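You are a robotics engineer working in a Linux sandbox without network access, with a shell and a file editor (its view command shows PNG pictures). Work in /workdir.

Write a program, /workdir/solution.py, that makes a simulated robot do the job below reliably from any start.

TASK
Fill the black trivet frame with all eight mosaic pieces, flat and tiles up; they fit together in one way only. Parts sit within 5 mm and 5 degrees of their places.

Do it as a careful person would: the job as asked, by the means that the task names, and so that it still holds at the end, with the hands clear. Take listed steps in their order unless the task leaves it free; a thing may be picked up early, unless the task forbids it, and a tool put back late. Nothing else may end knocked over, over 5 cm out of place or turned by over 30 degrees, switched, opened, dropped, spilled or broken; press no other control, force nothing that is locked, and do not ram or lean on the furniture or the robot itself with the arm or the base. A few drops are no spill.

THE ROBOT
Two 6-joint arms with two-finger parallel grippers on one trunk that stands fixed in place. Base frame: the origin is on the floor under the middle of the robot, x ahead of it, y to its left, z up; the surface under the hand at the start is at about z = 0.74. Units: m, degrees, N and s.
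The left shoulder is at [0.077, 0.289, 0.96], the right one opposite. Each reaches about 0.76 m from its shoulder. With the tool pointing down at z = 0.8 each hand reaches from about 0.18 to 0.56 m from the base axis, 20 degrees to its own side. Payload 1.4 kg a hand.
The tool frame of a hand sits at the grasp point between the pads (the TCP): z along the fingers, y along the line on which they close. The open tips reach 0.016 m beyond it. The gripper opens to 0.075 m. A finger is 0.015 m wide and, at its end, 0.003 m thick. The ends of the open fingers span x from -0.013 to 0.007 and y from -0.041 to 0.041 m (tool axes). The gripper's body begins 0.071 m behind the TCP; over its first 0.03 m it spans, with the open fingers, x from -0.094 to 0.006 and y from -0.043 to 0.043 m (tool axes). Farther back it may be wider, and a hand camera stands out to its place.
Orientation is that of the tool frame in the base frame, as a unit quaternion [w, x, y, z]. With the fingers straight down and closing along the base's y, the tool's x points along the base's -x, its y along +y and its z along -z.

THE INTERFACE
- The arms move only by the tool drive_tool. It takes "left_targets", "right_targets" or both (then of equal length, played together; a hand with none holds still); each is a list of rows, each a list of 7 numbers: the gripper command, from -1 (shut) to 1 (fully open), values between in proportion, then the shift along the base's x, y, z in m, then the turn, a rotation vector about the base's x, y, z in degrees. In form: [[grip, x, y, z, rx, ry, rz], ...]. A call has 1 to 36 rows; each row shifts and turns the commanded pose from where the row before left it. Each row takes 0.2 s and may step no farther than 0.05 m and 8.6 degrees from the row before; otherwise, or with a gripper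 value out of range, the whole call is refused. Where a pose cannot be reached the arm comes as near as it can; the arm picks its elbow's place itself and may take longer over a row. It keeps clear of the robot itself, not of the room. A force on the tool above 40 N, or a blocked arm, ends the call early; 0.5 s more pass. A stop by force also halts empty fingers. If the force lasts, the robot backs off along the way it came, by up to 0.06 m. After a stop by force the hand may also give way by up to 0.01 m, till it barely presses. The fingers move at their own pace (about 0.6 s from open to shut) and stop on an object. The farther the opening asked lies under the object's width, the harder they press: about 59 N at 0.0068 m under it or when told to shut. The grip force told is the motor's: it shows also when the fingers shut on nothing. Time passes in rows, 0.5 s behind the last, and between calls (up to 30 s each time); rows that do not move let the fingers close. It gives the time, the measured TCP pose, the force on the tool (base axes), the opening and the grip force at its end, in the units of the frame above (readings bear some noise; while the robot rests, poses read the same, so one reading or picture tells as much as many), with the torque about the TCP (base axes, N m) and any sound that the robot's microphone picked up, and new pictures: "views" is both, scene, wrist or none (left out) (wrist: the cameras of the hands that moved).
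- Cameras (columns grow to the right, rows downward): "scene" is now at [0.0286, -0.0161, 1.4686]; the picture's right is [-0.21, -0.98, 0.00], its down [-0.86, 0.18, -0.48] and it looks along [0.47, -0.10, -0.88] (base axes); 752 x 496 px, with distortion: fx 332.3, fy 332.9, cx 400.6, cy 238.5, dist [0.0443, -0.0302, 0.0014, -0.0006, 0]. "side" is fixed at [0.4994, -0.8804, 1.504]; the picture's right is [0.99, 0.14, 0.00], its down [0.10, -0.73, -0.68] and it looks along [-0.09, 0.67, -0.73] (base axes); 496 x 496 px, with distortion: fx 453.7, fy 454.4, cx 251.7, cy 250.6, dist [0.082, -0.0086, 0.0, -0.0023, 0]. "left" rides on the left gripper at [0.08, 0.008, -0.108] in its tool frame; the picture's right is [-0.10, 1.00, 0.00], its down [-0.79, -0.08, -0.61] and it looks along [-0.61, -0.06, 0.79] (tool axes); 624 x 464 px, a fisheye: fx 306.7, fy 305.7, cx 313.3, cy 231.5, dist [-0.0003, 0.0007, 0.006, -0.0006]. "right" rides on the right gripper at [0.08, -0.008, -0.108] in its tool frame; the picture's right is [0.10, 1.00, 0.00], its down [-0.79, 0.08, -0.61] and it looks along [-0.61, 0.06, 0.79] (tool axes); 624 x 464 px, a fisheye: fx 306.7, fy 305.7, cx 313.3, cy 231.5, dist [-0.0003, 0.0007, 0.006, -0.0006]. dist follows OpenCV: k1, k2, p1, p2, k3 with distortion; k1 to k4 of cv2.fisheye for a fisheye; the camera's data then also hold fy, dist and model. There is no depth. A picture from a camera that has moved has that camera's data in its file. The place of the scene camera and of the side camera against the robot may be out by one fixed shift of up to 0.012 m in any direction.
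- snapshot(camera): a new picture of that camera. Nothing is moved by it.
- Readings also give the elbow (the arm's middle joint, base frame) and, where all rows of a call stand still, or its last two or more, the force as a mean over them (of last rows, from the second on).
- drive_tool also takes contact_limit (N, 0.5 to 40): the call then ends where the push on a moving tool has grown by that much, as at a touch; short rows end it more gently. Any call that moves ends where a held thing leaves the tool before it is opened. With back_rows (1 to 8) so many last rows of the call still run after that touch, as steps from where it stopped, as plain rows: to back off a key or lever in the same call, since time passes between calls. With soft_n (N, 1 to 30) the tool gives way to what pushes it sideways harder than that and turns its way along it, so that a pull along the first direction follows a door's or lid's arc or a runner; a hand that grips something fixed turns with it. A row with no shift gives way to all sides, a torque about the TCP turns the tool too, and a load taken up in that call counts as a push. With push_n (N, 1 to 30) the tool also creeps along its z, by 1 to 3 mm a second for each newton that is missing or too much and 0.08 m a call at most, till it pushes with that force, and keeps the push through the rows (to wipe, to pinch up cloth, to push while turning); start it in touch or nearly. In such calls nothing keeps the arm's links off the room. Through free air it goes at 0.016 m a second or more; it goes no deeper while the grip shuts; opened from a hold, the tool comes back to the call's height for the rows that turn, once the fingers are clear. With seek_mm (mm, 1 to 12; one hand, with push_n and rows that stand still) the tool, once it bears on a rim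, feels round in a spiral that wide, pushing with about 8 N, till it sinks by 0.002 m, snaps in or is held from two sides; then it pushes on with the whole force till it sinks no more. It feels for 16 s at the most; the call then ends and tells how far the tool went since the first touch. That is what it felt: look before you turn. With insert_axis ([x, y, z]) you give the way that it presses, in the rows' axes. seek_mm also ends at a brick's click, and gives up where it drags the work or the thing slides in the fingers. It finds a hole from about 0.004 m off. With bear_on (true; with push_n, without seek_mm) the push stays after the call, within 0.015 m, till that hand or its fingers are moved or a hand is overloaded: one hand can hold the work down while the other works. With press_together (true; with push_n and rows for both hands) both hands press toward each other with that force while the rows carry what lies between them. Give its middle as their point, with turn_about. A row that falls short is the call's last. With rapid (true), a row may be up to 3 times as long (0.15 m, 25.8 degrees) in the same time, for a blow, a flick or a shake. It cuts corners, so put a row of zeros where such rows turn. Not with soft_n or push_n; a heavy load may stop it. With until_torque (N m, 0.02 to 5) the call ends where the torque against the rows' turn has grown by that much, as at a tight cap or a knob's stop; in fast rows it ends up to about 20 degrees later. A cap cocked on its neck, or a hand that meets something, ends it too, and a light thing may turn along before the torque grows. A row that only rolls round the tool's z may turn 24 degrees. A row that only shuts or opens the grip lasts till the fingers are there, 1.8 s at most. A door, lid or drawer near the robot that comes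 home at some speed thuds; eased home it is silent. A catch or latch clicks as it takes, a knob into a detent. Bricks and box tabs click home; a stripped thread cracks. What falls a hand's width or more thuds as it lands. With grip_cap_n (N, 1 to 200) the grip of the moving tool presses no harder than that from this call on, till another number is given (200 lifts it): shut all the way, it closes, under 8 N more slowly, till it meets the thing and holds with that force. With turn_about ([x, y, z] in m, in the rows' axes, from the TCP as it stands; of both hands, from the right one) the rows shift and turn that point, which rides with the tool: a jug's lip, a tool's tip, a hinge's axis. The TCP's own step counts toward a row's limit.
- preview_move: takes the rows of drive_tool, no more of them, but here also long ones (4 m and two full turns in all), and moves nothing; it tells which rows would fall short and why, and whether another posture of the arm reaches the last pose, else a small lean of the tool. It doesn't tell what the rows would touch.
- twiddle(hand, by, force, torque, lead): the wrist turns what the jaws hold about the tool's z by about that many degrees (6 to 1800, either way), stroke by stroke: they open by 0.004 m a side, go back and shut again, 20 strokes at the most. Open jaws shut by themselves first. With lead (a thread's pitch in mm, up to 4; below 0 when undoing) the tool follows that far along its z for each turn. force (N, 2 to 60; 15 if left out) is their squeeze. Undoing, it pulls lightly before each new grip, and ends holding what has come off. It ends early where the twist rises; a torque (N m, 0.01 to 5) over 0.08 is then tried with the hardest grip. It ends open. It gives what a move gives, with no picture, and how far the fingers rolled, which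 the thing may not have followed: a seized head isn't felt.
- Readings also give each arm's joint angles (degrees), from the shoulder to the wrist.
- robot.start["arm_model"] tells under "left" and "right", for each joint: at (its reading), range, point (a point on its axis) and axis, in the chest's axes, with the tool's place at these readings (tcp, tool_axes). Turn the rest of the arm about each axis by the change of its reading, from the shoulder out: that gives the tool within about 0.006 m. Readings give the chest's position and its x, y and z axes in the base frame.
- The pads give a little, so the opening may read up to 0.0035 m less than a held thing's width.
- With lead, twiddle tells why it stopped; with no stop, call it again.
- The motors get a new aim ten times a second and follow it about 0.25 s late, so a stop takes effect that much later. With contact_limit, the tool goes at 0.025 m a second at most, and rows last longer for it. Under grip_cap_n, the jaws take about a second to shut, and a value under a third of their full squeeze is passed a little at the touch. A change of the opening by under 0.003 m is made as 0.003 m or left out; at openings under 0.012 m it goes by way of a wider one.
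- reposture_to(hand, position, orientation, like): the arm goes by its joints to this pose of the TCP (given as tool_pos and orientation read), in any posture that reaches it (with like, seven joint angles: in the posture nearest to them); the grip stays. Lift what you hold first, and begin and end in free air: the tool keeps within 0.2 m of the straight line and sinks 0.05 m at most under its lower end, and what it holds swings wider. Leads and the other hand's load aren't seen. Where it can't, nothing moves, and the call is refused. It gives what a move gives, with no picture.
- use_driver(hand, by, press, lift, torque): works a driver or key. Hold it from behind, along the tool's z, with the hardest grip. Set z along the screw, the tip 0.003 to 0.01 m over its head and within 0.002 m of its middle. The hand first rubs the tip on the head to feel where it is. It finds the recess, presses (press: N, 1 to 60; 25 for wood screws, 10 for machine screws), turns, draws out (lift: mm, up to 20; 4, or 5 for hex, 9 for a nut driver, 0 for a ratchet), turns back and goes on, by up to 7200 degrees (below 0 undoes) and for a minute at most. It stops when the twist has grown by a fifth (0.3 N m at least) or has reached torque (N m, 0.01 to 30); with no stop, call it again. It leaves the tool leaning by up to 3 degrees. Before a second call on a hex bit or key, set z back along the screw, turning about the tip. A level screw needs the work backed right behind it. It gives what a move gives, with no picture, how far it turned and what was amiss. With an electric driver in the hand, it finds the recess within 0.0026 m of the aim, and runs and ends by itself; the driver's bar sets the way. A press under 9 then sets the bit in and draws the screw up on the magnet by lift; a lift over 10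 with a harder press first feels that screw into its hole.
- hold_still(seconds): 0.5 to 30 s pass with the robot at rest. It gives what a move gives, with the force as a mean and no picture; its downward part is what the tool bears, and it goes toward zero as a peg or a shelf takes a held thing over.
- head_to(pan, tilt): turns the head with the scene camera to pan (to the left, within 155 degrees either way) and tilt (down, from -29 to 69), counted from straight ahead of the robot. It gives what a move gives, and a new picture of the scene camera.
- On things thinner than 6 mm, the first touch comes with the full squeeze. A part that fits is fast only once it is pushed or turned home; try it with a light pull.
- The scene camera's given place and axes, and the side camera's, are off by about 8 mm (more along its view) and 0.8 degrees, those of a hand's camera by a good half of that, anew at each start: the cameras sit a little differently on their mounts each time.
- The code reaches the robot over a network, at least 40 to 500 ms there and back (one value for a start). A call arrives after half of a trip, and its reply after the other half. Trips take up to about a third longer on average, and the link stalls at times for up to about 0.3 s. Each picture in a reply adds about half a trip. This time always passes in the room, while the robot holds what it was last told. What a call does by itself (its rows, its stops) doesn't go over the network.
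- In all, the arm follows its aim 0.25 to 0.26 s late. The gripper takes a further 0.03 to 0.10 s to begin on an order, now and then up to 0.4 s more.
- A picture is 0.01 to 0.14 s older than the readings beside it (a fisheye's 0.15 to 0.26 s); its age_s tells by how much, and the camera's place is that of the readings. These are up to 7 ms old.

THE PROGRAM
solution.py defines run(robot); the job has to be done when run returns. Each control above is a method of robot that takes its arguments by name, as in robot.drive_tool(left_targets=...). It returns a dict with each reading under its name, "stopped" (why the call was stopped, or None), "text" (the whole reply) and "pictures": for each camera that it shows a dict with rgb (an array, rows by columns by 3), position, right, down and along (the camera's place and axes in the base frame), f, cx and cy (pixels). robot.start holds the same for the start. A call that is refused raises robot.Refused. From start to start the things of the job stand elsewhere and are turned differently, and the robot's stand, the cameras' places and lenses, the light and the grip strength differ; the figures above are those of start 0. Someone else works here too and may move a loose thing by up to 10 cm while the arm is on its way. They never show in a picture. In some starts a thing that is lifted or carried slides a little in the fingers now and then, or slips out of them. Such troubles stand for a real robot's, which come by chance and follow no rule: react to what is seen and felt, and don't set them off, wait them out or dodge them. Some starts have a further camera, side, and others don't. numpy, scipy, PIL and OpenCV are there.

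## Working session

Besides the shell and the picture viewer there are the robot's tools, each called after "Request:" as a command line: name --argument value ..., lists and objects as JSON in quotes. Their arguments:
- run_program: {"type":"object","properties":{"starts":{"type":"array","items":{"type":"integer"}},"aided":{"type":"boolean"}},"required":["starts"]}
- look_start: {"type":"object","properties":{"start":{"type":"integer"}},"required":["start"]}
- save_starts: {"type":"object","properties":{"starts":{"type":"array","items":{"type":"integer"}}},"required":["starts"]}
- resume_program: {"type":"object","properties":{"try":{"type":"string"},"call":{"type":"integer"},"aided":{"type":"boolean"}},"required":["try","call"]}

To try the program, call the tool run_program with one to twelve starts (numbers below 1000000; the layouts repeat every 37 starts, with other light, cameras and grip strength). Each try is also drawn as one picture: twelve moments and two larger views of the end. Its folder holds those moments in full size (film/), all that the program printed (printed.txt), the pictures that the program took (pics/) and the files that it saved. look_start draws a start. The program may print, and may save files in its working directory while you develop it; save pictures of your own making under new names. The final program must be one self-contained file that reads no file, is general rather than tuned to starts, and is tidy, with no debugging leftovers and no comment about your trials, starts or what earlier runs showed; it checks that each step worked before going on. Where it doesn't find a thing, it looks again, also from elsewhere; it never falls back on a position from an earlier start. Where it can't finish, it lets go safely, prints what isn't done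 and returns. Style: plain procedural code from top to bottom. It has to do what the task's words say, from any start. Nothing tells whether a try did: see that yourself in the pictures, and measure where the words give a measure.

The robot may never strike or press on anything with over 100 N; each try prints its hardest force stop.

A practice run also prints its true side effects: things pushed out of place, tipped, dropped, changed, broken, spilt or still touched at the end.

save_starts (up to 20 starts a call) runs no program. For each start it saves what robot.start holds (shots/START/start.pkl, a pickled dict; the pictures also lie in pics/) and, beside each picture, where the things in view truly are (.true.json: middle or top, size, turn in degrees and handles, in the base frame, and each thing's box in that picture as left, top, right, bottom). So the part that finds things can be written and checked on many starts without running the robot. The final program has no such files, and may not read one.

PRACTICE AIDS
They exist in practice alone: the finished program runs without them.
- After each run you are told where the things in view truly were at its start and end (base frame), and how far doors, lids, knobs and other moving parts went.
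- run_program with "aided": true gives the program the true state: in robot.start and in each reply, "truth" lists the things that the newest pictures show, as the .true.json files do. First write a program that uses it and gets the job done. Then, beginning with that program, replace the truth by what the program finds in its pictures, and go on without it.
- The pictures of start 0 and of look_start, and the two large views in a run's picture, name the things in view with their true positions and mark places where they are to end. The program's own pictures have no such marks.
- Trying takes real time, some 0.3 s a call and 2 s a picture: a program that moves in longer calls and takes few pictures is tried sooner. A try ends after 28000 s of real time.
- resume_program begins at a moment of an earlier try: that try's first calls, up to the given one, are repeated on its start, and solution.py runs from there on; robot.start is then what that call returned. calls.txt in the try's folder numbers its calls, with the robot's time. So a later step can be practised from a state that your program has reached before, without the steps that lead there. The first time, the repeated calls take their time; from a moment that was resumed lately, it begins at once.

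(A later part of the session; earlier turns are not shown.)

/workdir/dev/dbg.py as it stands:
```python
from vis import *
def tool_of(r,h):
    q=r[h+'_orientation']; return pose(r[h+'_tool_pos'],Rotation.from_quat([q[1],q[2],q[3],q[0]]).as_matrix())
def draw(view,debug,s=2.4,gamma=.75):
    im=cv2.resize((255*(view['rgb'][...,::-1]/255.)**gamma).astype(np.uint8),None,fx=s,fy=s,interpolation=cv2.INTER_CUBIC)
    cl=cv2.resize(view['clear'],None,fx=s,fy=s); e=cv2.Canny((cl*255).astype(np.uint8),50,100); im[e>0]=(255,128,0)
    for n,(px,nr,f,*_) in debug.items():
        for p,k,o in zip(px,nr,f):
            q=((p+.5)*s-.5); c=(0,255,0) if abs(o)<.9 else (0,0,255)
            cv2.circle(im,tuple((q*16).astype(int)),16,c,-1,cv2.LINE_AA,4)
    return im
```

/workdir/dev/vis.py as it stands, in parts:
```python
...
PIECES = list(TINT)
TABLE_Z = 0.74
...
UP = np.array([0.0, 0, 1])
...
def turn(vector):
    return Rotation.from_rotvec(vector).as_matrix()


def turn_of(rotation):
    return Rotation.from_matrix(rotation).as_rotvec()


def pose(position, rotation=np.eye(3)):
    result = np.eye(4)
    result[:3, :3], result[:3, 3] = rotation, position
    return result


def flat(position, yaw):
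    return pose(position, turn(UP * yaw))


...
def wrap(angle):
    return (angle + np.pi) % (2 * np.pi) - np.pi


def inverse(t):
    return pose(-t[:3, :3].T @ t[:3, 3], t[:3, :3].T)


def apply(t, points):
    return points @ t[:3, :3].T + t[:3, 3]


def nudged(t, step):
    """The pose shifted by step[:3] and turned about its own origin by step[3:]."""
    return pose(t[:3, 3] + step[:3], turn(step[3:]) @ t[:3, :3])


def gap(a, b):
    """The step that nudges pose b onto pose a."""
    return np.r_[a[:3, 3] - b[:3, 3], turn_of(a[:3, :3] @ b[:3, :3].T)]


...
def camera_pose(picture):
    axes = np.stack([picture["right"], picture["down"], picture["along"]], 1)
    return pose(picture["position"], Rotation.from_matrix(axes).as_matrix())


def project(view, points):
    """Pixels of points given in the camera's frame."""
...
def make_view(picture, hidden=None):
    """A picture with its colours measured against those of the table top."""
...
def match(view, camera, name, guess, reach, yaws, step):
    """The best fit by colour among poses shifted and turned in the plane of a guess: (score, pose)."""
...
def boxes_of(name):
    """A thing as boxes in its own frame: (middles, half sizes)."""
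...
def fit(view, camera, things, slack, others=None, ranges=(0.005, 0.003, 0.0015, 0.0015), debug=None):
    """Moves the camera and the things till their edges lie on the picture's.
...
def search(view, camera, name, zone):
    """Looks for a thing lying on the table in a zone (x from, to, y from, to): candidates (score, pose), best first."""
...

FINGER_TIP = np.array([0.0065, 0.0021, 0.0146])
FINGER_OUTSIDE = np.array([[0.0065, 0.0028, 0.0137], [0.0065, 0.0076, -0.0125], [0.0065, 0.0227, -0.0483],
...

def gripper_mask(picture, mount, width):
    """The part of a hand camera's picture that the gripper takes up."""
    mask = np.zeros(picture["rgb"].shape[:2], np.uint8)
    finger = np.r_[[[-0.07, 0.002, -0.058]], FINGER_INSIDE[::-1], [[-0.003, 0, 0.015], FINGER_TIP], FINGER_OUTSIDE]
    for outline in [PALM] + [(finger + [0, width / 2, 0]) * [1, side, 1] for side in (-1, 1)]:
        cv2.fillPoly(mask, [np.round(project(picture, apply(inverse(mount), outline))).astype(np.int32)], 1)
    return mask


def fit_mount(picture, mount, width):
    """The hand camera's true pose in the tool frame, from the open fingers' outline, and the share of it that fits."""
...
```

```bash
cd /workdir/dev; python3 - <<'E'
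s=open('vis.py').read()
a=s.index('FINGER_TIP =');b=s.index('def gripper_mask')
s=s[:a]+'''FINGER_TIP = np.array([0.0056, 0.0026, 0.0161])
FINGER_OUTSIDE = np.array([[0.0056, 0.0033, 0.0152], [0.0056, 0.0081, -0.0114], [0.0056, 0.0234, -0.0476],
                           [0.0056, 0.0242, -0.0645]])
FINGER_INSIDE = np.array([[-0.0086, 0.0004, 0.0132], [-0.0236, 0.0008, -0.0039], [-0.0531, 0.0027, -0.0369]])
PALM = np.array([[0.0056, -0.065, -0.06], [0.0056, 0, -0.06], [0.0056, 0.065, -0.06], [0.0056, 0.07, -0.16],
                 [0.0056, -0.07, -0.16]])


'''+s[b:]
open('vis.py','w').write(s)
E
cat > arm.py <<'E'
from vis import *
from types import SimpleNamespace
# ---------------------------------------------------------------- the arms

HANDS = ("left", "right")
WRIST_IN_TOOL = np.array([-0.044, 0.0, -0.1663])
WRIST_LINK = 0.074
DOWN = np.diag([-1.0, 1.0, -1.0])
OPEN_WIDTH = 0.075


def tool_turn(yaw, lean):
    """The tool pointing down, its fingers leaning away from its camera by lean, heading for yaw."""
    return turn(UP * yaw) @ turn([0, -lean, 0]) @ DOWN


def read_tool(reply, hand):
    w, x, y, z = reply[hand + "_orientation"]
    return pose(reply[hand + "_tool_pos"], Rotation.from_quat([x, y, z, w]).as_matrix())


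def make_arm(start, hand):
    """What is known of an arm: its links, where it is read and commanded, and how far it truly lies off."""
    points = np.array(start["arm_model"][hand]["point"]) + start["chest position"]
    read = read_tool(start, hand)
    return SimpleNamespace(
        hand=hand, side=1 if hand == "left" else -1, axis=points[0] * [1, 1, 0],
        shoulder=np.array([np.linalg.norm((points[1] - points[0])[:2]), points[1, 2]]),
        upper=np.linalg.norm(points[3] - points[1]), fore=np.linalg.norm(points[4] - points[3]),
        read=read, command=read, error=np.zeros(6), mount=inverse(read) @ camera_pose(start["pictures"][hand]),
        calibrated=False, opening=OPEN_WIDTH, width=start[hand + "_width"], picture=None, held=None, hold=None)


def bearing(arm, tools):
    """The direction in which the arm points when its tool has this pose."""
    wrist = tools[..., :3, 3] + tools[..., :3, :3] @ WRIST_IN_TOOL - arm.axis
    return np.arctan2(wrist[..., 1], wrist[..., 0])


def leeway(arm, tools):
    """How far tool poses lie inside the arm's reach, in m (a degree of a joint counts as 2 mm)."""
    wrist = tools[..., :3, 3] + tools[..., :3, :3] @ WRIST_IN_TOOL - arm.axis
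    radius = np.hypot(wrist[..., 0], wrist[..., 1])
    out = wrist * [1, 1, 0] / radius[..., None]
    x, z = tools[..., :3, 0], tools[..., :3, 2]
    lean = np.arctan2((z * out).sum(-1), -z[..., 2])
    swing = np.arcsin((z * np.cross(UP, out)).sum(-1))
    inward = -out * np.cos(lean)[..., None] - UP * np.sin(lean)[..., None]
    roll = np.arccos(np.clip((x * inward).sum(-1), -1, 1))
    ahead = radius - WRIST_LINK * np.sin(lean) - arm.shoulder[0]
    above = wrist[..., 2] + WRIST_LINK * np.cos(lean) - arm.shoulder[1]
    span = np.hypot(ahead, above)
    fold = np.arccos(np.clip((span ** 2 + arm.fore ** 2 - arm.upper ** 2) / (2 * span * arm.fore), -1, 1))
    pitch = 76 + np.degrees(np.arctan2(above, ahead) - fold - lean)
    angles = np.minimum.reduce([118 - np.degrees(roll), 88 - np.abs(pitch), 80 - np.degrees(np.abs(swing)),
                                100 - np.degrees(np.abs(bearing(arm, tools)))])
    return np.minimum.reduce([arm.upper + arm.fore - span, span - 0.13, 0.002 * angles])


def error_at(arm, tool):
    """The arm's error (true less read) in base axes; it turns with the arm."""
    return (arm.error.reshape(2, 3) @ turn(UP * bearing(arm, tool)).T).ravel()


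def true_tool(arm):
    return nudged(arm.read, error_at(arm, arm.read))


def as_read(arm, tool):
    """What the arm reads when its tool truly has this pose."""
    return nudged(tool, -error_at(arm, tool))


def raised(tool, height):
    return nudged(tool, np.r_[UP * height, 0, 0, 0])


def drawn_in(arm, tool, margin=0.008):
    """The pose, brought toward the arm's base as far as it takes to reach it."""
    for _ in range(80):
        if leeway(arm, tool) >= margin:
            break
        way = bearing(arm, tool)
        tool = nudged(tool, -0.002 * np.array([np.cos(way), np.sin(way), 0, 0, 0, 0]))
    return tool


# ---------------------------------------------------------------- moving

class Trouble(Exception):
    """A step did not work out."""


def take_reply(job, reply):
    for arm in job.arms.values():
        arm.read, arm.width = read_tool(reply, arm.hand), reply[arm.hand + "_width"]
        arm.picture = (reply.get("pictures") or {}).get(arm.hand)
    job.reply = reply


def follow(job, arm, poses, look=False, **options):
    """Drives a hand through these commanded poses; tells whether it got to the last."""
    poses = list(poses) + [poses[-1]] * look
    while poses:
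        batch, poses = poses[:36], poses[36:]
        steps = [gap(b, a) for a, b in zip([arm.command] + batch, batch)]
        grip = float(np.clip(2 * arm.opening / OPEN_WIDTH - 1, -1, 1))
        rows = [[grip, *s[:3].tolist(), *np.degrees(s[3:]).tolist()] for s in steps]
        views = {"views": "wrist"} if look and not poses else {}
        reply = job.robot.drive_tool(**{arm.hand + "_targets": rows}, **views, **options)
        take_reply(job, reply)
        if reply["stopped"] or "out of reach" in reply["text"]:
            arm.command = arm.read
            return False
        arm.command = batch[-1]
    return True


def path(arm, start, goal, pace):
    """Poses along the straight line, easing in and out, turning the way round that the wrist allows."""
    headings = [np.arctan2(-t[0, 1], t[1, 1]) for t in (start, goal)]
    bearings = [bearing(arm, t) for t in (start, goal)]
    rolls = [wrap(h - b) for h, b in zip(headings, bearings)]
    swing = bearings[1] + rolls[1] - bearings[0] - rolls[0]
    rest = turn_of(turn(-UP * swing) @ goal[:3, :3] @ start[:3, :3].T)
    shift = goal[:3, 3] - start[:3, 3]
    count = int(1.5 * max(np.linalg.norm(shift) / pace, np.degrees(abs(swing) + np.linalg.norm(rest)) / 8)) + 1
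    shares = np.arange(1, count + 1) / count
    shares = shares * shares * (3 - 2 * shares)
    return [pose(start[:3, 3] + s * shift, turn(UP * swing * s) @ turn(rest * s) @ start[:3, :3]) for s in shares]


def move(job, arm, goal, look=False, pace=0.04, **options):
    """Moves the tool straight to a commanded pose."""
    return follow(job, arm, path(arm, arm.command, goal, pace), look, **options)


def set_opening(job, arm, opening, look=False):
    arm.opening = opening
    follow(job, arm, [arm.command], look)


def park(job, arm):
    """Lifts the hand and swings it out to its own side, out of the scene camera's view."""
    way = arm.side * np.radians(60)
    goal = pose(arm.axis + [0.28 * np.cos(way), 0.28 * np.sin(way), TABLE_Z + 0.17], tool_turn(way, 0))
    if np.linalg.norm(gap(goal, arm.command)[:3]) < 0.01:
        return
    high = drawn_in(arm, raised(arm.command, max(0, TABLE_Z + 0.09 - arm.command[2, 3])))
    follow(job, arm, path(arm, arm.command, high, 0.04) + path(arm, high, goal, 0.045))


# ---------------------------------------------------------------- looking

ON_TABLE = np.array([0.02, 0.02, 1e-5, 1e-4, 1e-4, 0.2])
ANYHOW = np.array([0.02, 0.02, 0.01, 0.1, 0.1, 0.2])
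LEVELLING = np.array([1e-5, 1e-5, 0.01, 0.04, 0.04, 1e-5])
FIXED = np.full(6, 1e-6)
WIDE = (0.007, 0.006, 0.004, 0.003, 0.002, 0.0015, 0.0015)


def hand_view(job, arm):
    if arm.picture is None:
        arm.picture = job.robot.snapshot(camera=arm.hand)["pictures"][arm.hand]
    return make_view(arm.picture, gripper_mask(arm.picture, arm.mount, arm.width))


def see_held(arm, view):
    """Measures how the piece sits in the fingers, and masks it in the view; tells whether it was made out."""
    name, camera = arm.held, arm.mount
    best = None
    for guess in (arm.hold, match(view, camera, name, arm.hold, 0.008, np.radians([-4, -2, 0, 2, 4]), 0.001)[1]):
        _, found, quality = fit(view, camera, {name: guess}, {"camera": FIXED, name: np.array([0.004] * 3 + [0.1] * 3)},
                                ranges=WIDE[2:], debug=DEBUG)
        if best is None or quality[name][1] > best[1][1] + 0.03:
            best = (found[name], quality[name])
        if best[1][1] > 0.8:
            break
    LOG("held", name, best[1], np.round(gap(best[0], arm.hold) * [1e3, 1e3, 1e3, 57.3, 57.3, 57.3], 1))
    seen = best[1][0] >= 12 and best[1][1] > 0.6
    if seen:
        arm.hold = best[0]
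    corners = np.array([[x, y, z] for x in (-1, 1) for y in (-1, 1) for z in (-1, 1)])
    for middle, half in zip(*boxes_of(name)):
        pixels = project(view, apply(inverse(camera) @ arm.hold, middle + corners * (half + 0.0012)))
        cv2.fillConvexPoly(view["clear"], cv2.convexHull(np.round(pixels).astype(np.int32)), 0)
    return seen


def look(job, arm, reach=0.012, loose=()):
    """Updates the hand's true pose and the places of the things near it; returns the names of those made out.

    The things named in loose may lie at any height and tilt."""
    DEBUG.clear()
    view = hand_view(job, arm)
    seen = [arm.held] if arm.held and see_held(arm, view) else []
    tool = true_tool(arm)
    camera = tool @ arm.mount
    yaws = np.radians(np.arange(-9, 10, 3) if reach < 0.03 else np.arange(-15, 16, 5))
    guesses = {}
    for name, place in job.things.items():
        if name != arm.held and np.linalg.norm(gap(place, tool)[:2]) < (0.3 if name == "frame" else 0.22):
            score, guess = match(view, camera, name, place, reach, yaws, max(reach / 14, 0.0015))
            if score > 0.3:
                guesses[name] = guess
    found = {}
    for attempt in range(2):
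        if not guesses:
            break
        slack = {"camera": LEVELLING, **{n: ANYHOW if n in loose else ON_TABLE for n in guesses}}
        others = {n: t for n, t in job.things.items() if n not in guesses and n != arm.held}
        fitted, places, quality = fit(view, camera, guesses, slack, others, WIDE, DEBUG)
        found = {n: t for n, t in places.items() if quality[n][0] >= 20 and quality[n][1] > 0.6}
        if len(found) == len(guesses):
            break
        guesses = {n: guesses[n] for n in found}
    LOG("look", {n: "%d/%.2f" % quality[n] for n in found}, view=view)
    if not found:
        return seen
    tool = fitted @ inverse(arm.mount)
    swing = np.median([gap(job.things[n], t)[5] for n, t in found.items()])
    swing = np.clip(swing + gap(tool, arm.read)[5], -0.1, 0.1) - gap(tool, arm.read)[5]
    gauge = flat(arm.read[:3, 3] * [1, 1, 0], swing) @ pose(-tool[:3, 3] * [1, 1, 0])
    found = {n: gauge @ t for n, t in found.items()}
    arm.error = (gap(gauge @ tool, arm.read).reshape(2, 3) @ turn(UP * bearing(arm, arm.read))).ravel()
    update_map(job, found)
    return seen + list(found)


def update_map(job, found):
    """Enters new places; the things that were not seen keep their places relative to those that were."""
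    shift = np.median([gap(t, job.things[n]) for n, t in found.items()], 0) * [1, 1, 0, 0, 0, 0]
    tray = [n for n in ["frame"] + job.placed if n in found]
    carried = found[tray[0]] @ inverse(job.things[tray[0]]) if tray else pose(shift[:3])
    for name, place in job.things.items():
        if name in found:
            job.things[name] = found[name]
        elif name == "frame" or name in job.placed:
            job.things[name] = carried @ place
        elif len(found) >= 2:
            job.things[name] = nudged(place, shift)


def calibrate(job, arm):
    """Finds where the hand's camera truly sits."""
    hand_view(job, arm)
    mount, share = fit_mount(arm.picture, inverse(arm.read) @ camera_pose(arm.picture), arm.width)
    LOG("mount", arm.hand, np.round(gap(mount, arm.mount)[:3] * 1000, 1), share)
    if share > 0.7:
        arm.mount, arm.calibrated = mount, True


def survey(job):
    """Finds the things on the table with the scene camera."""
    picture = job.robot.snapshot(camera="scene")["pictures"]["scene"]
    view, camera = make_view(picture), camera_pose(picture)
    for name in ["frame"] + PIECES:
        found = search(view, camera, name, (0.15, 0.85, -0.85, 0.6))
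        LOG("survey", name, [(round(s, 2), t[:2, 3].round(3).tolist()) for s, t in found[:2]])
        if found:
            job.things[name] = found[0][1]


DEBUG = {}
def LOG(*a, **k): pass
E
cat > hook.py <<'E'
import sys,os,pickle,numpy as np,cv2
from dbg import draw
np.set_printoptions(precision=2,suppress=True,linewidth=220)
class Wrap:
    def __init__(s,robot):
        s._r=robot; s.start=robot.start; s.Refused=robot.Refused; s.n=0; s.log=[]; s.last=robot.start
    def __getattr__(s,k):
        f=getattr(s._r,k)
        def g(**kw):
            r=f(**kw); s.n+=1
            if r.get('stopped') or 'out of reach' in r['text']: print('   !call',s.n,k,r.get('stopped'),[l for l in r['text'].split('\n') if 'out of reach' in l])
            s.log.append((k,kw,{a:({c:{x:y for x,y in p.items() if x!='rgb'} for c,p in b.items()} if a=='pictures' else b) for a,b in r.items()}))
            s.last=r
            return r
        return g
def install(mod,robot,images=True):
    w=Wrap(robot); os.makedirs('dbg',exist_ok=True)
    def LOG(*a,view=None):
        print('[%d]'%w.n,*a)
        if view is not None and images: cv2.imwrite('dbg/%04d.jpg'%w.n,draw(view,mod.DEBUG,s=1.6),[1,85])
    mod.LOG=LOG
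    return w
E
cat > ../solution.py <<'E'
import sys; sys.path.insert(0,'/workdir/dev')
import arm as A, hook, pickle
from arm import *
U=np.array([1e3,1e3,1e3,57.3,57.3,57.3])
def run(robot):
    robot=hook.install(A,robot)
    job=SimpleNamespace(robot=robot,arms={h:make_arm(robot.start,h) for h in HANDS},things={},placed=[],reply=robot.start)
    take_reply(job,robot.start)
    for a in job.arms.values(): calibrate(job,a)
    for a in job.arms.values(): park(job,a)
    survey(job)
    a=job.arms['right']
    def show(tag):
        F=job.things['frame'];t=true_tool(a)
        print('   ',tag,'err',a.error*U,'cmd-read',gap(a.command,a.read)*U,'tool-in-frame',gap(inverse(F)@t,pose([0,0,0],DOWN))*U)
    F=job.things['frame'];way=bearing(a,pose(F[:3,3],DOWN))
    g=lambda d,h,yaw=0,lean=0: drawn_in(a,pose(job.things['frame'][:3,3]+[d[0],d[1],h],tool_turn(way+np.radians(yaw),np.radians(lean))))
    move(job,a,g([0,0],.11),True);look(job,a,.05);show('high')
    base=g([0,0],.06,0,10)
    move(job,a,base,True);look(job,a,.02);show('low')
    set_opening(job,a,.025)
    out=np.array([np.cos(way),np.sin(way),0]);tan=np.cross(UP,out)
    for nm,vec,amp in(('rad',np.r_[out,0,0,0],.001),('tan',np.r_[tan,0,0,0],.001),('yaw',np.r_[0,0,0,UP],.01),('pitch',np.r_[0,0,0,tan],.01),('swing',np.r_[0,0,0,out],.01)):
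        for k in(6,4,2,0,-2,-6,-4,-2,0):
            move(job,a,nudged(base,vec*amp*k),True);look(job,a);show(f'{nm} {k}')
    for yaw,lean in((90,0),(0,0),(-90,0),(0,30),(45,30),(-45,30)):
        move(job,a,g([0,0],.06,yaw,lean),True);look(job,a,.02);show(f'{yaw} {lean}')
    pickle.dump(robot.log,open('log.pkl','wb'))
E
```

```text
(no output)
```

Request:
run_program --starts '[9]' --aided true

```text
start 9: the program ran to its end; ended at 102 s after 57 calls; force stops 0; side effects: none; picture: runs/006_start9/film.png
truly, at the start (base frame, m): trivet frame middle [0.501, -0.108, 0.747], turned -5.0 degrees; mosaic piece middle [0.353, -0.251, 0.748], turned -57.0 degrees; mosaic piece middle [0.461, 0.195, 0.748], turned -170.0 degrees; mosaic piece middle [0.603, -0.414, 0.748], turned -119.0 degrees; mosaic piece middle [0.321, -0.056, 0.748], turned 5.0 degrees; mosaic piece middle [0.466, -0.321, 0.748], turned -45.0 degrees; mosaic piece middle [0.593, 0.225, 0.748], turned 159.0 degrees; mosaic piece middle [0.409, -0.477, 0.748], turned -39.0 degrees; mosaic piece middle [0.466, 0.065, 0.748], turned 162.0 degrees
truly, at the end (base frame, m): trivet frame middle [0.501, -0.108, 0.747], turned -5.0 degrees; mosaic piece middle [0.353, -0.251, 0.748], turned -57.0 degrees; mosaic piece middle [0.461, 0.195, 0.748], turned -170.0 degrees; mosaic piece middle [0.603, -0.414, 0.748], turned -119.0 degrees; mosaic piece middle [0.321, -0.056, 0.748], turned 5.0 degrees; mosaic piece middle [0.466, -0.321, 0.748], turned -45.0 degrees; mosaic piece middle [0.593, 0.225, 0.748], turned 159.0 degrees; mosaic piece middle [0.409, -0.477, 0.748], turned -39.0 degrees; mosaic piece middle [0.466, 0.065, 0.748], turned 162.0 degrees;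 leaflet middle [0.721, -0.14, 0.873], turned 90.0 degrees; gift carton back top flap middle [0.941, -0.065, 0.751], turned to 0.0 degrees (shut 90.0, open 0.0)
truly, parts that move: gift carton back top flap turns from 90 (shut) to 0 (open) degrees: 0 at the start, 0 to 0 on the way, 0 at the end
'frame': '100/1.00', 'red': '80/0.97'}
    swing 0 err [ 0.    0.    1.68  0.92 -1.75  2.03] cmd-read [-1.25  0.15 -2.1  -0.35  0.17 -0.4 ] tool-in-frame [  0.65  -0.29  63.78   3.96 -11.47  25.4 ]
[47] look {'frame': '100/1.00', 'red': '80/0.99'}
    swing -2 err [ 0.    0.    1.41  0.92 -1.65  1.99] cmd-read [-1.25 -1.25 -2.3  -0.22  0.12 -0.3 ] tool-in-frame [  0.67   1.07  63.71   2.67 -11.56  25.34]
[48] look {'frame': '100/0.99', 'red': '80/0.97'}
    swing -6 err [ 0.    0.    1.35  1.   -1.56  1.95] cmd-read [-0.85 -0.65 -2.   -0.29  0.09 -0.35] tool-in-frame [  0.08   0.5   63.35   0.56 -11.91  25.56]
[49] look {'frame': '98/0.99', 'red': '80/0.96'}
    swing -4 err [ 0.    0.    1.07  0.89 -1.51  2.18] cmd-read [-0.05  0.35  0.1   0.38  0.04 -0.14] tool-in-frame [ -1.43   1.07  60.97   0.9  -11.52  25.6 ]
[50] look {'frame': '100/1.00', 'red': '80/1.00'}
    swing -2 err [ 0.    0.    1.2   0.8  -1.6   2.08] cmd-read [ 0.05  0.05  0.6   0.49 -0.11 -0.01] tool-in-frame [ -1.68   1.63  60.6    1.86 -11.24  25.35]
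[51] look {'frame': '98/1.00', 'red': '80/0.99'}
    swing 0 err [ 0.    0.    1.16  0.76 -1.6   2.25] cmd-read [ 1.05  0.15  1.5   0.36 -0.3   0.23] tool-in-frame [ -2.88   1.02  59.66   3.06 -10.82  25.08]
[52] look {'frame': '117/0.99', 'teal': '68/0.97'}
    90 0 err [ 0.    0.   -0.52  1.46 -1.97  0.07] cmd-read [ 1.48  0.34  2.5   0.08 -0.48  0.52] tool-in-frame [ -0.68   0.14  56.98   1.11  -2.39 114.48]
[53] look {'frame': '96/1.00', 'red': '80/0.94'}
    0 0 err [ 0.    0.    0.63  1.2  -1.95  1.36] cmd-read [-0.99 -0.49 -1.   -0.   -0.   -0.42] tool-in-frame [-0.86 -0.63 61.63  1.71 -1.54 25.86]
[54] look {'frame': '94/0.97', 'yellow': '48/1.00'}
    -90 0 err [ 0.    0.    1.7   1.09 -2.    1.18] cmd-read [ 0.42 -0.26  1.4   0.05 -0.32 -0.47] tool-in-frame [ -2.85   0.02  60.3    2.14   0.02 -64.25]
[55] look {'frame': '107/0.98', 'red': '80/0.90'}
    0 30 err [ 0.    0.    3.72 -0.07 -1.68  1.29] cmd-read [ 0.83  0.29  1.6   0.26 -0.39  0.28] tool-in-frame [ -0.78  -1.24  62.12   6.89 -30.72  24.81]
[56] look {'frame': '128/0.92', 'red': '79/0.89', 'teal': '30/1.00'}
    45 30 err [ 0.    0.    4.35  0.21 -2.65  0.98] cmd-read [-1.69  0.35 -0.7   0.1   0.12  0.31] tool-in-frame [  3.59   0.82  65.05  18.   -29.02  68.58]
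[57] look {'frame': '128/0.93', 'grey': '80/0.97'}
    -45 30 err [ 0.    0.    2.19  0.61 -0.95  1.56] cmd-read [-0.15 -0.74 -1.2  -0.21  0.15 -0.76] tool-in-frame [ -0.84  -0.96  63.39  -3.62 -30.09 -18.77]
```

```bash
cd /workdir; ls; ls dev runs; wc -l dev/*.py; cat solution.py
```

```text
dev
pics
runs
shots
solution.py
start0
dev:
__pycache__
arm.py
cam.py
col.py
dbg.py
ex.py
grip.py
he.py
hook.py
m1.jpg
mont.py
t1.py
t2.py
t3.py
t4.py
vis.py
z.png

runs:
003_start11
004_start0
005_start0
006_start9
  265 dev/arm.py
   26 dev/cam.py
   42 dev/col.py
   11 dev/dbg.py
   30 dev/ex.py
   21 dev/grip.py
   67 dev/he.py
   22 dev/hook.py
   13 dev/mont.py
   20 dev/t1.py
   23 dev/t2.py
   44 dev/t3.py
   17 dev/t4.py
  395 dev/vis.py
  996 total
import sys; sys.path.insert(0,'/workdir/dev')
import arm as A, hook, pickle
from arm import *
U=np.array([1e3,1e3,1e3,57.3,57.3,57.3])
def run(robot):
    robot=hook.install(A,robot)
    job=SimpleNamespace(robot=robot,arms={h:make_arm(robot.start,h) for h in HANDS},things={},placed=[],reply=robot.start)
    take_reply(job,robot.start)
    for a in job.arms.values(): calibrate(job,a)
    for a in job.arms.values(): park(job,a)
    survey(job)
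    a=job.arms['right']
    def show(tag):
        F=job.things['frame'];t=true_tool(a)
        print('   ',tag,'err',a.error*U,'cmd-read',gap(a.command,a.read)*U,'tool-in-frame',gap(inverse(F)@t,pose([0,0,0],DOWN))*U)
    F=job.things['frame'];way=bearing(a,pose(F[:3,3],DOWN))
    g=lambda d,h,yaw=0,lean=0: drawn_in(a,pose(job.things['frame'][:3,3]+[d[0],d[1],h],tool_turn(way+np.radians(yaw),np.radians(lean))))
    move(job,a,g([0,0],.11),True);look(job,a,.05);show('high')
    base=g([0,0],.06,0,10)
    move(job,a,base,True);look(job,a,.02);show('low')
    set_opening(job,a,.025)
    out=np.array([np.cos(way),np.sin(way),0]);tan=np.cross(UP,out)
    for nm,vec,amp in(('rad',np.r_[out,0,0,0],.001),('tan',np.r_[tan,0,0,0],.001),('yaw',np.r_[0,0,0,UP],.01),('pitch',np.r_[0,0,0,tan],.01),('swing',np.r_[0,0,0,out],.01)):
        for k in(6,4,2,0,-2,-6,-4,-2,0):
            move(job,a,nudged(base,vec*amp*k),True);look(job,a);show(f'{nm} {k}')
    for yaw,lean in((90,0),(0,0),(-90,0),(0,30),(45,30),(-45,30)):
        move(job,a,g([0,0],.06,yaw,lean),True);look(job,a,.02);show(f'{yaw} {lean}')
    pickle.dump(robot.log,open('log.pkl','wb'))
```

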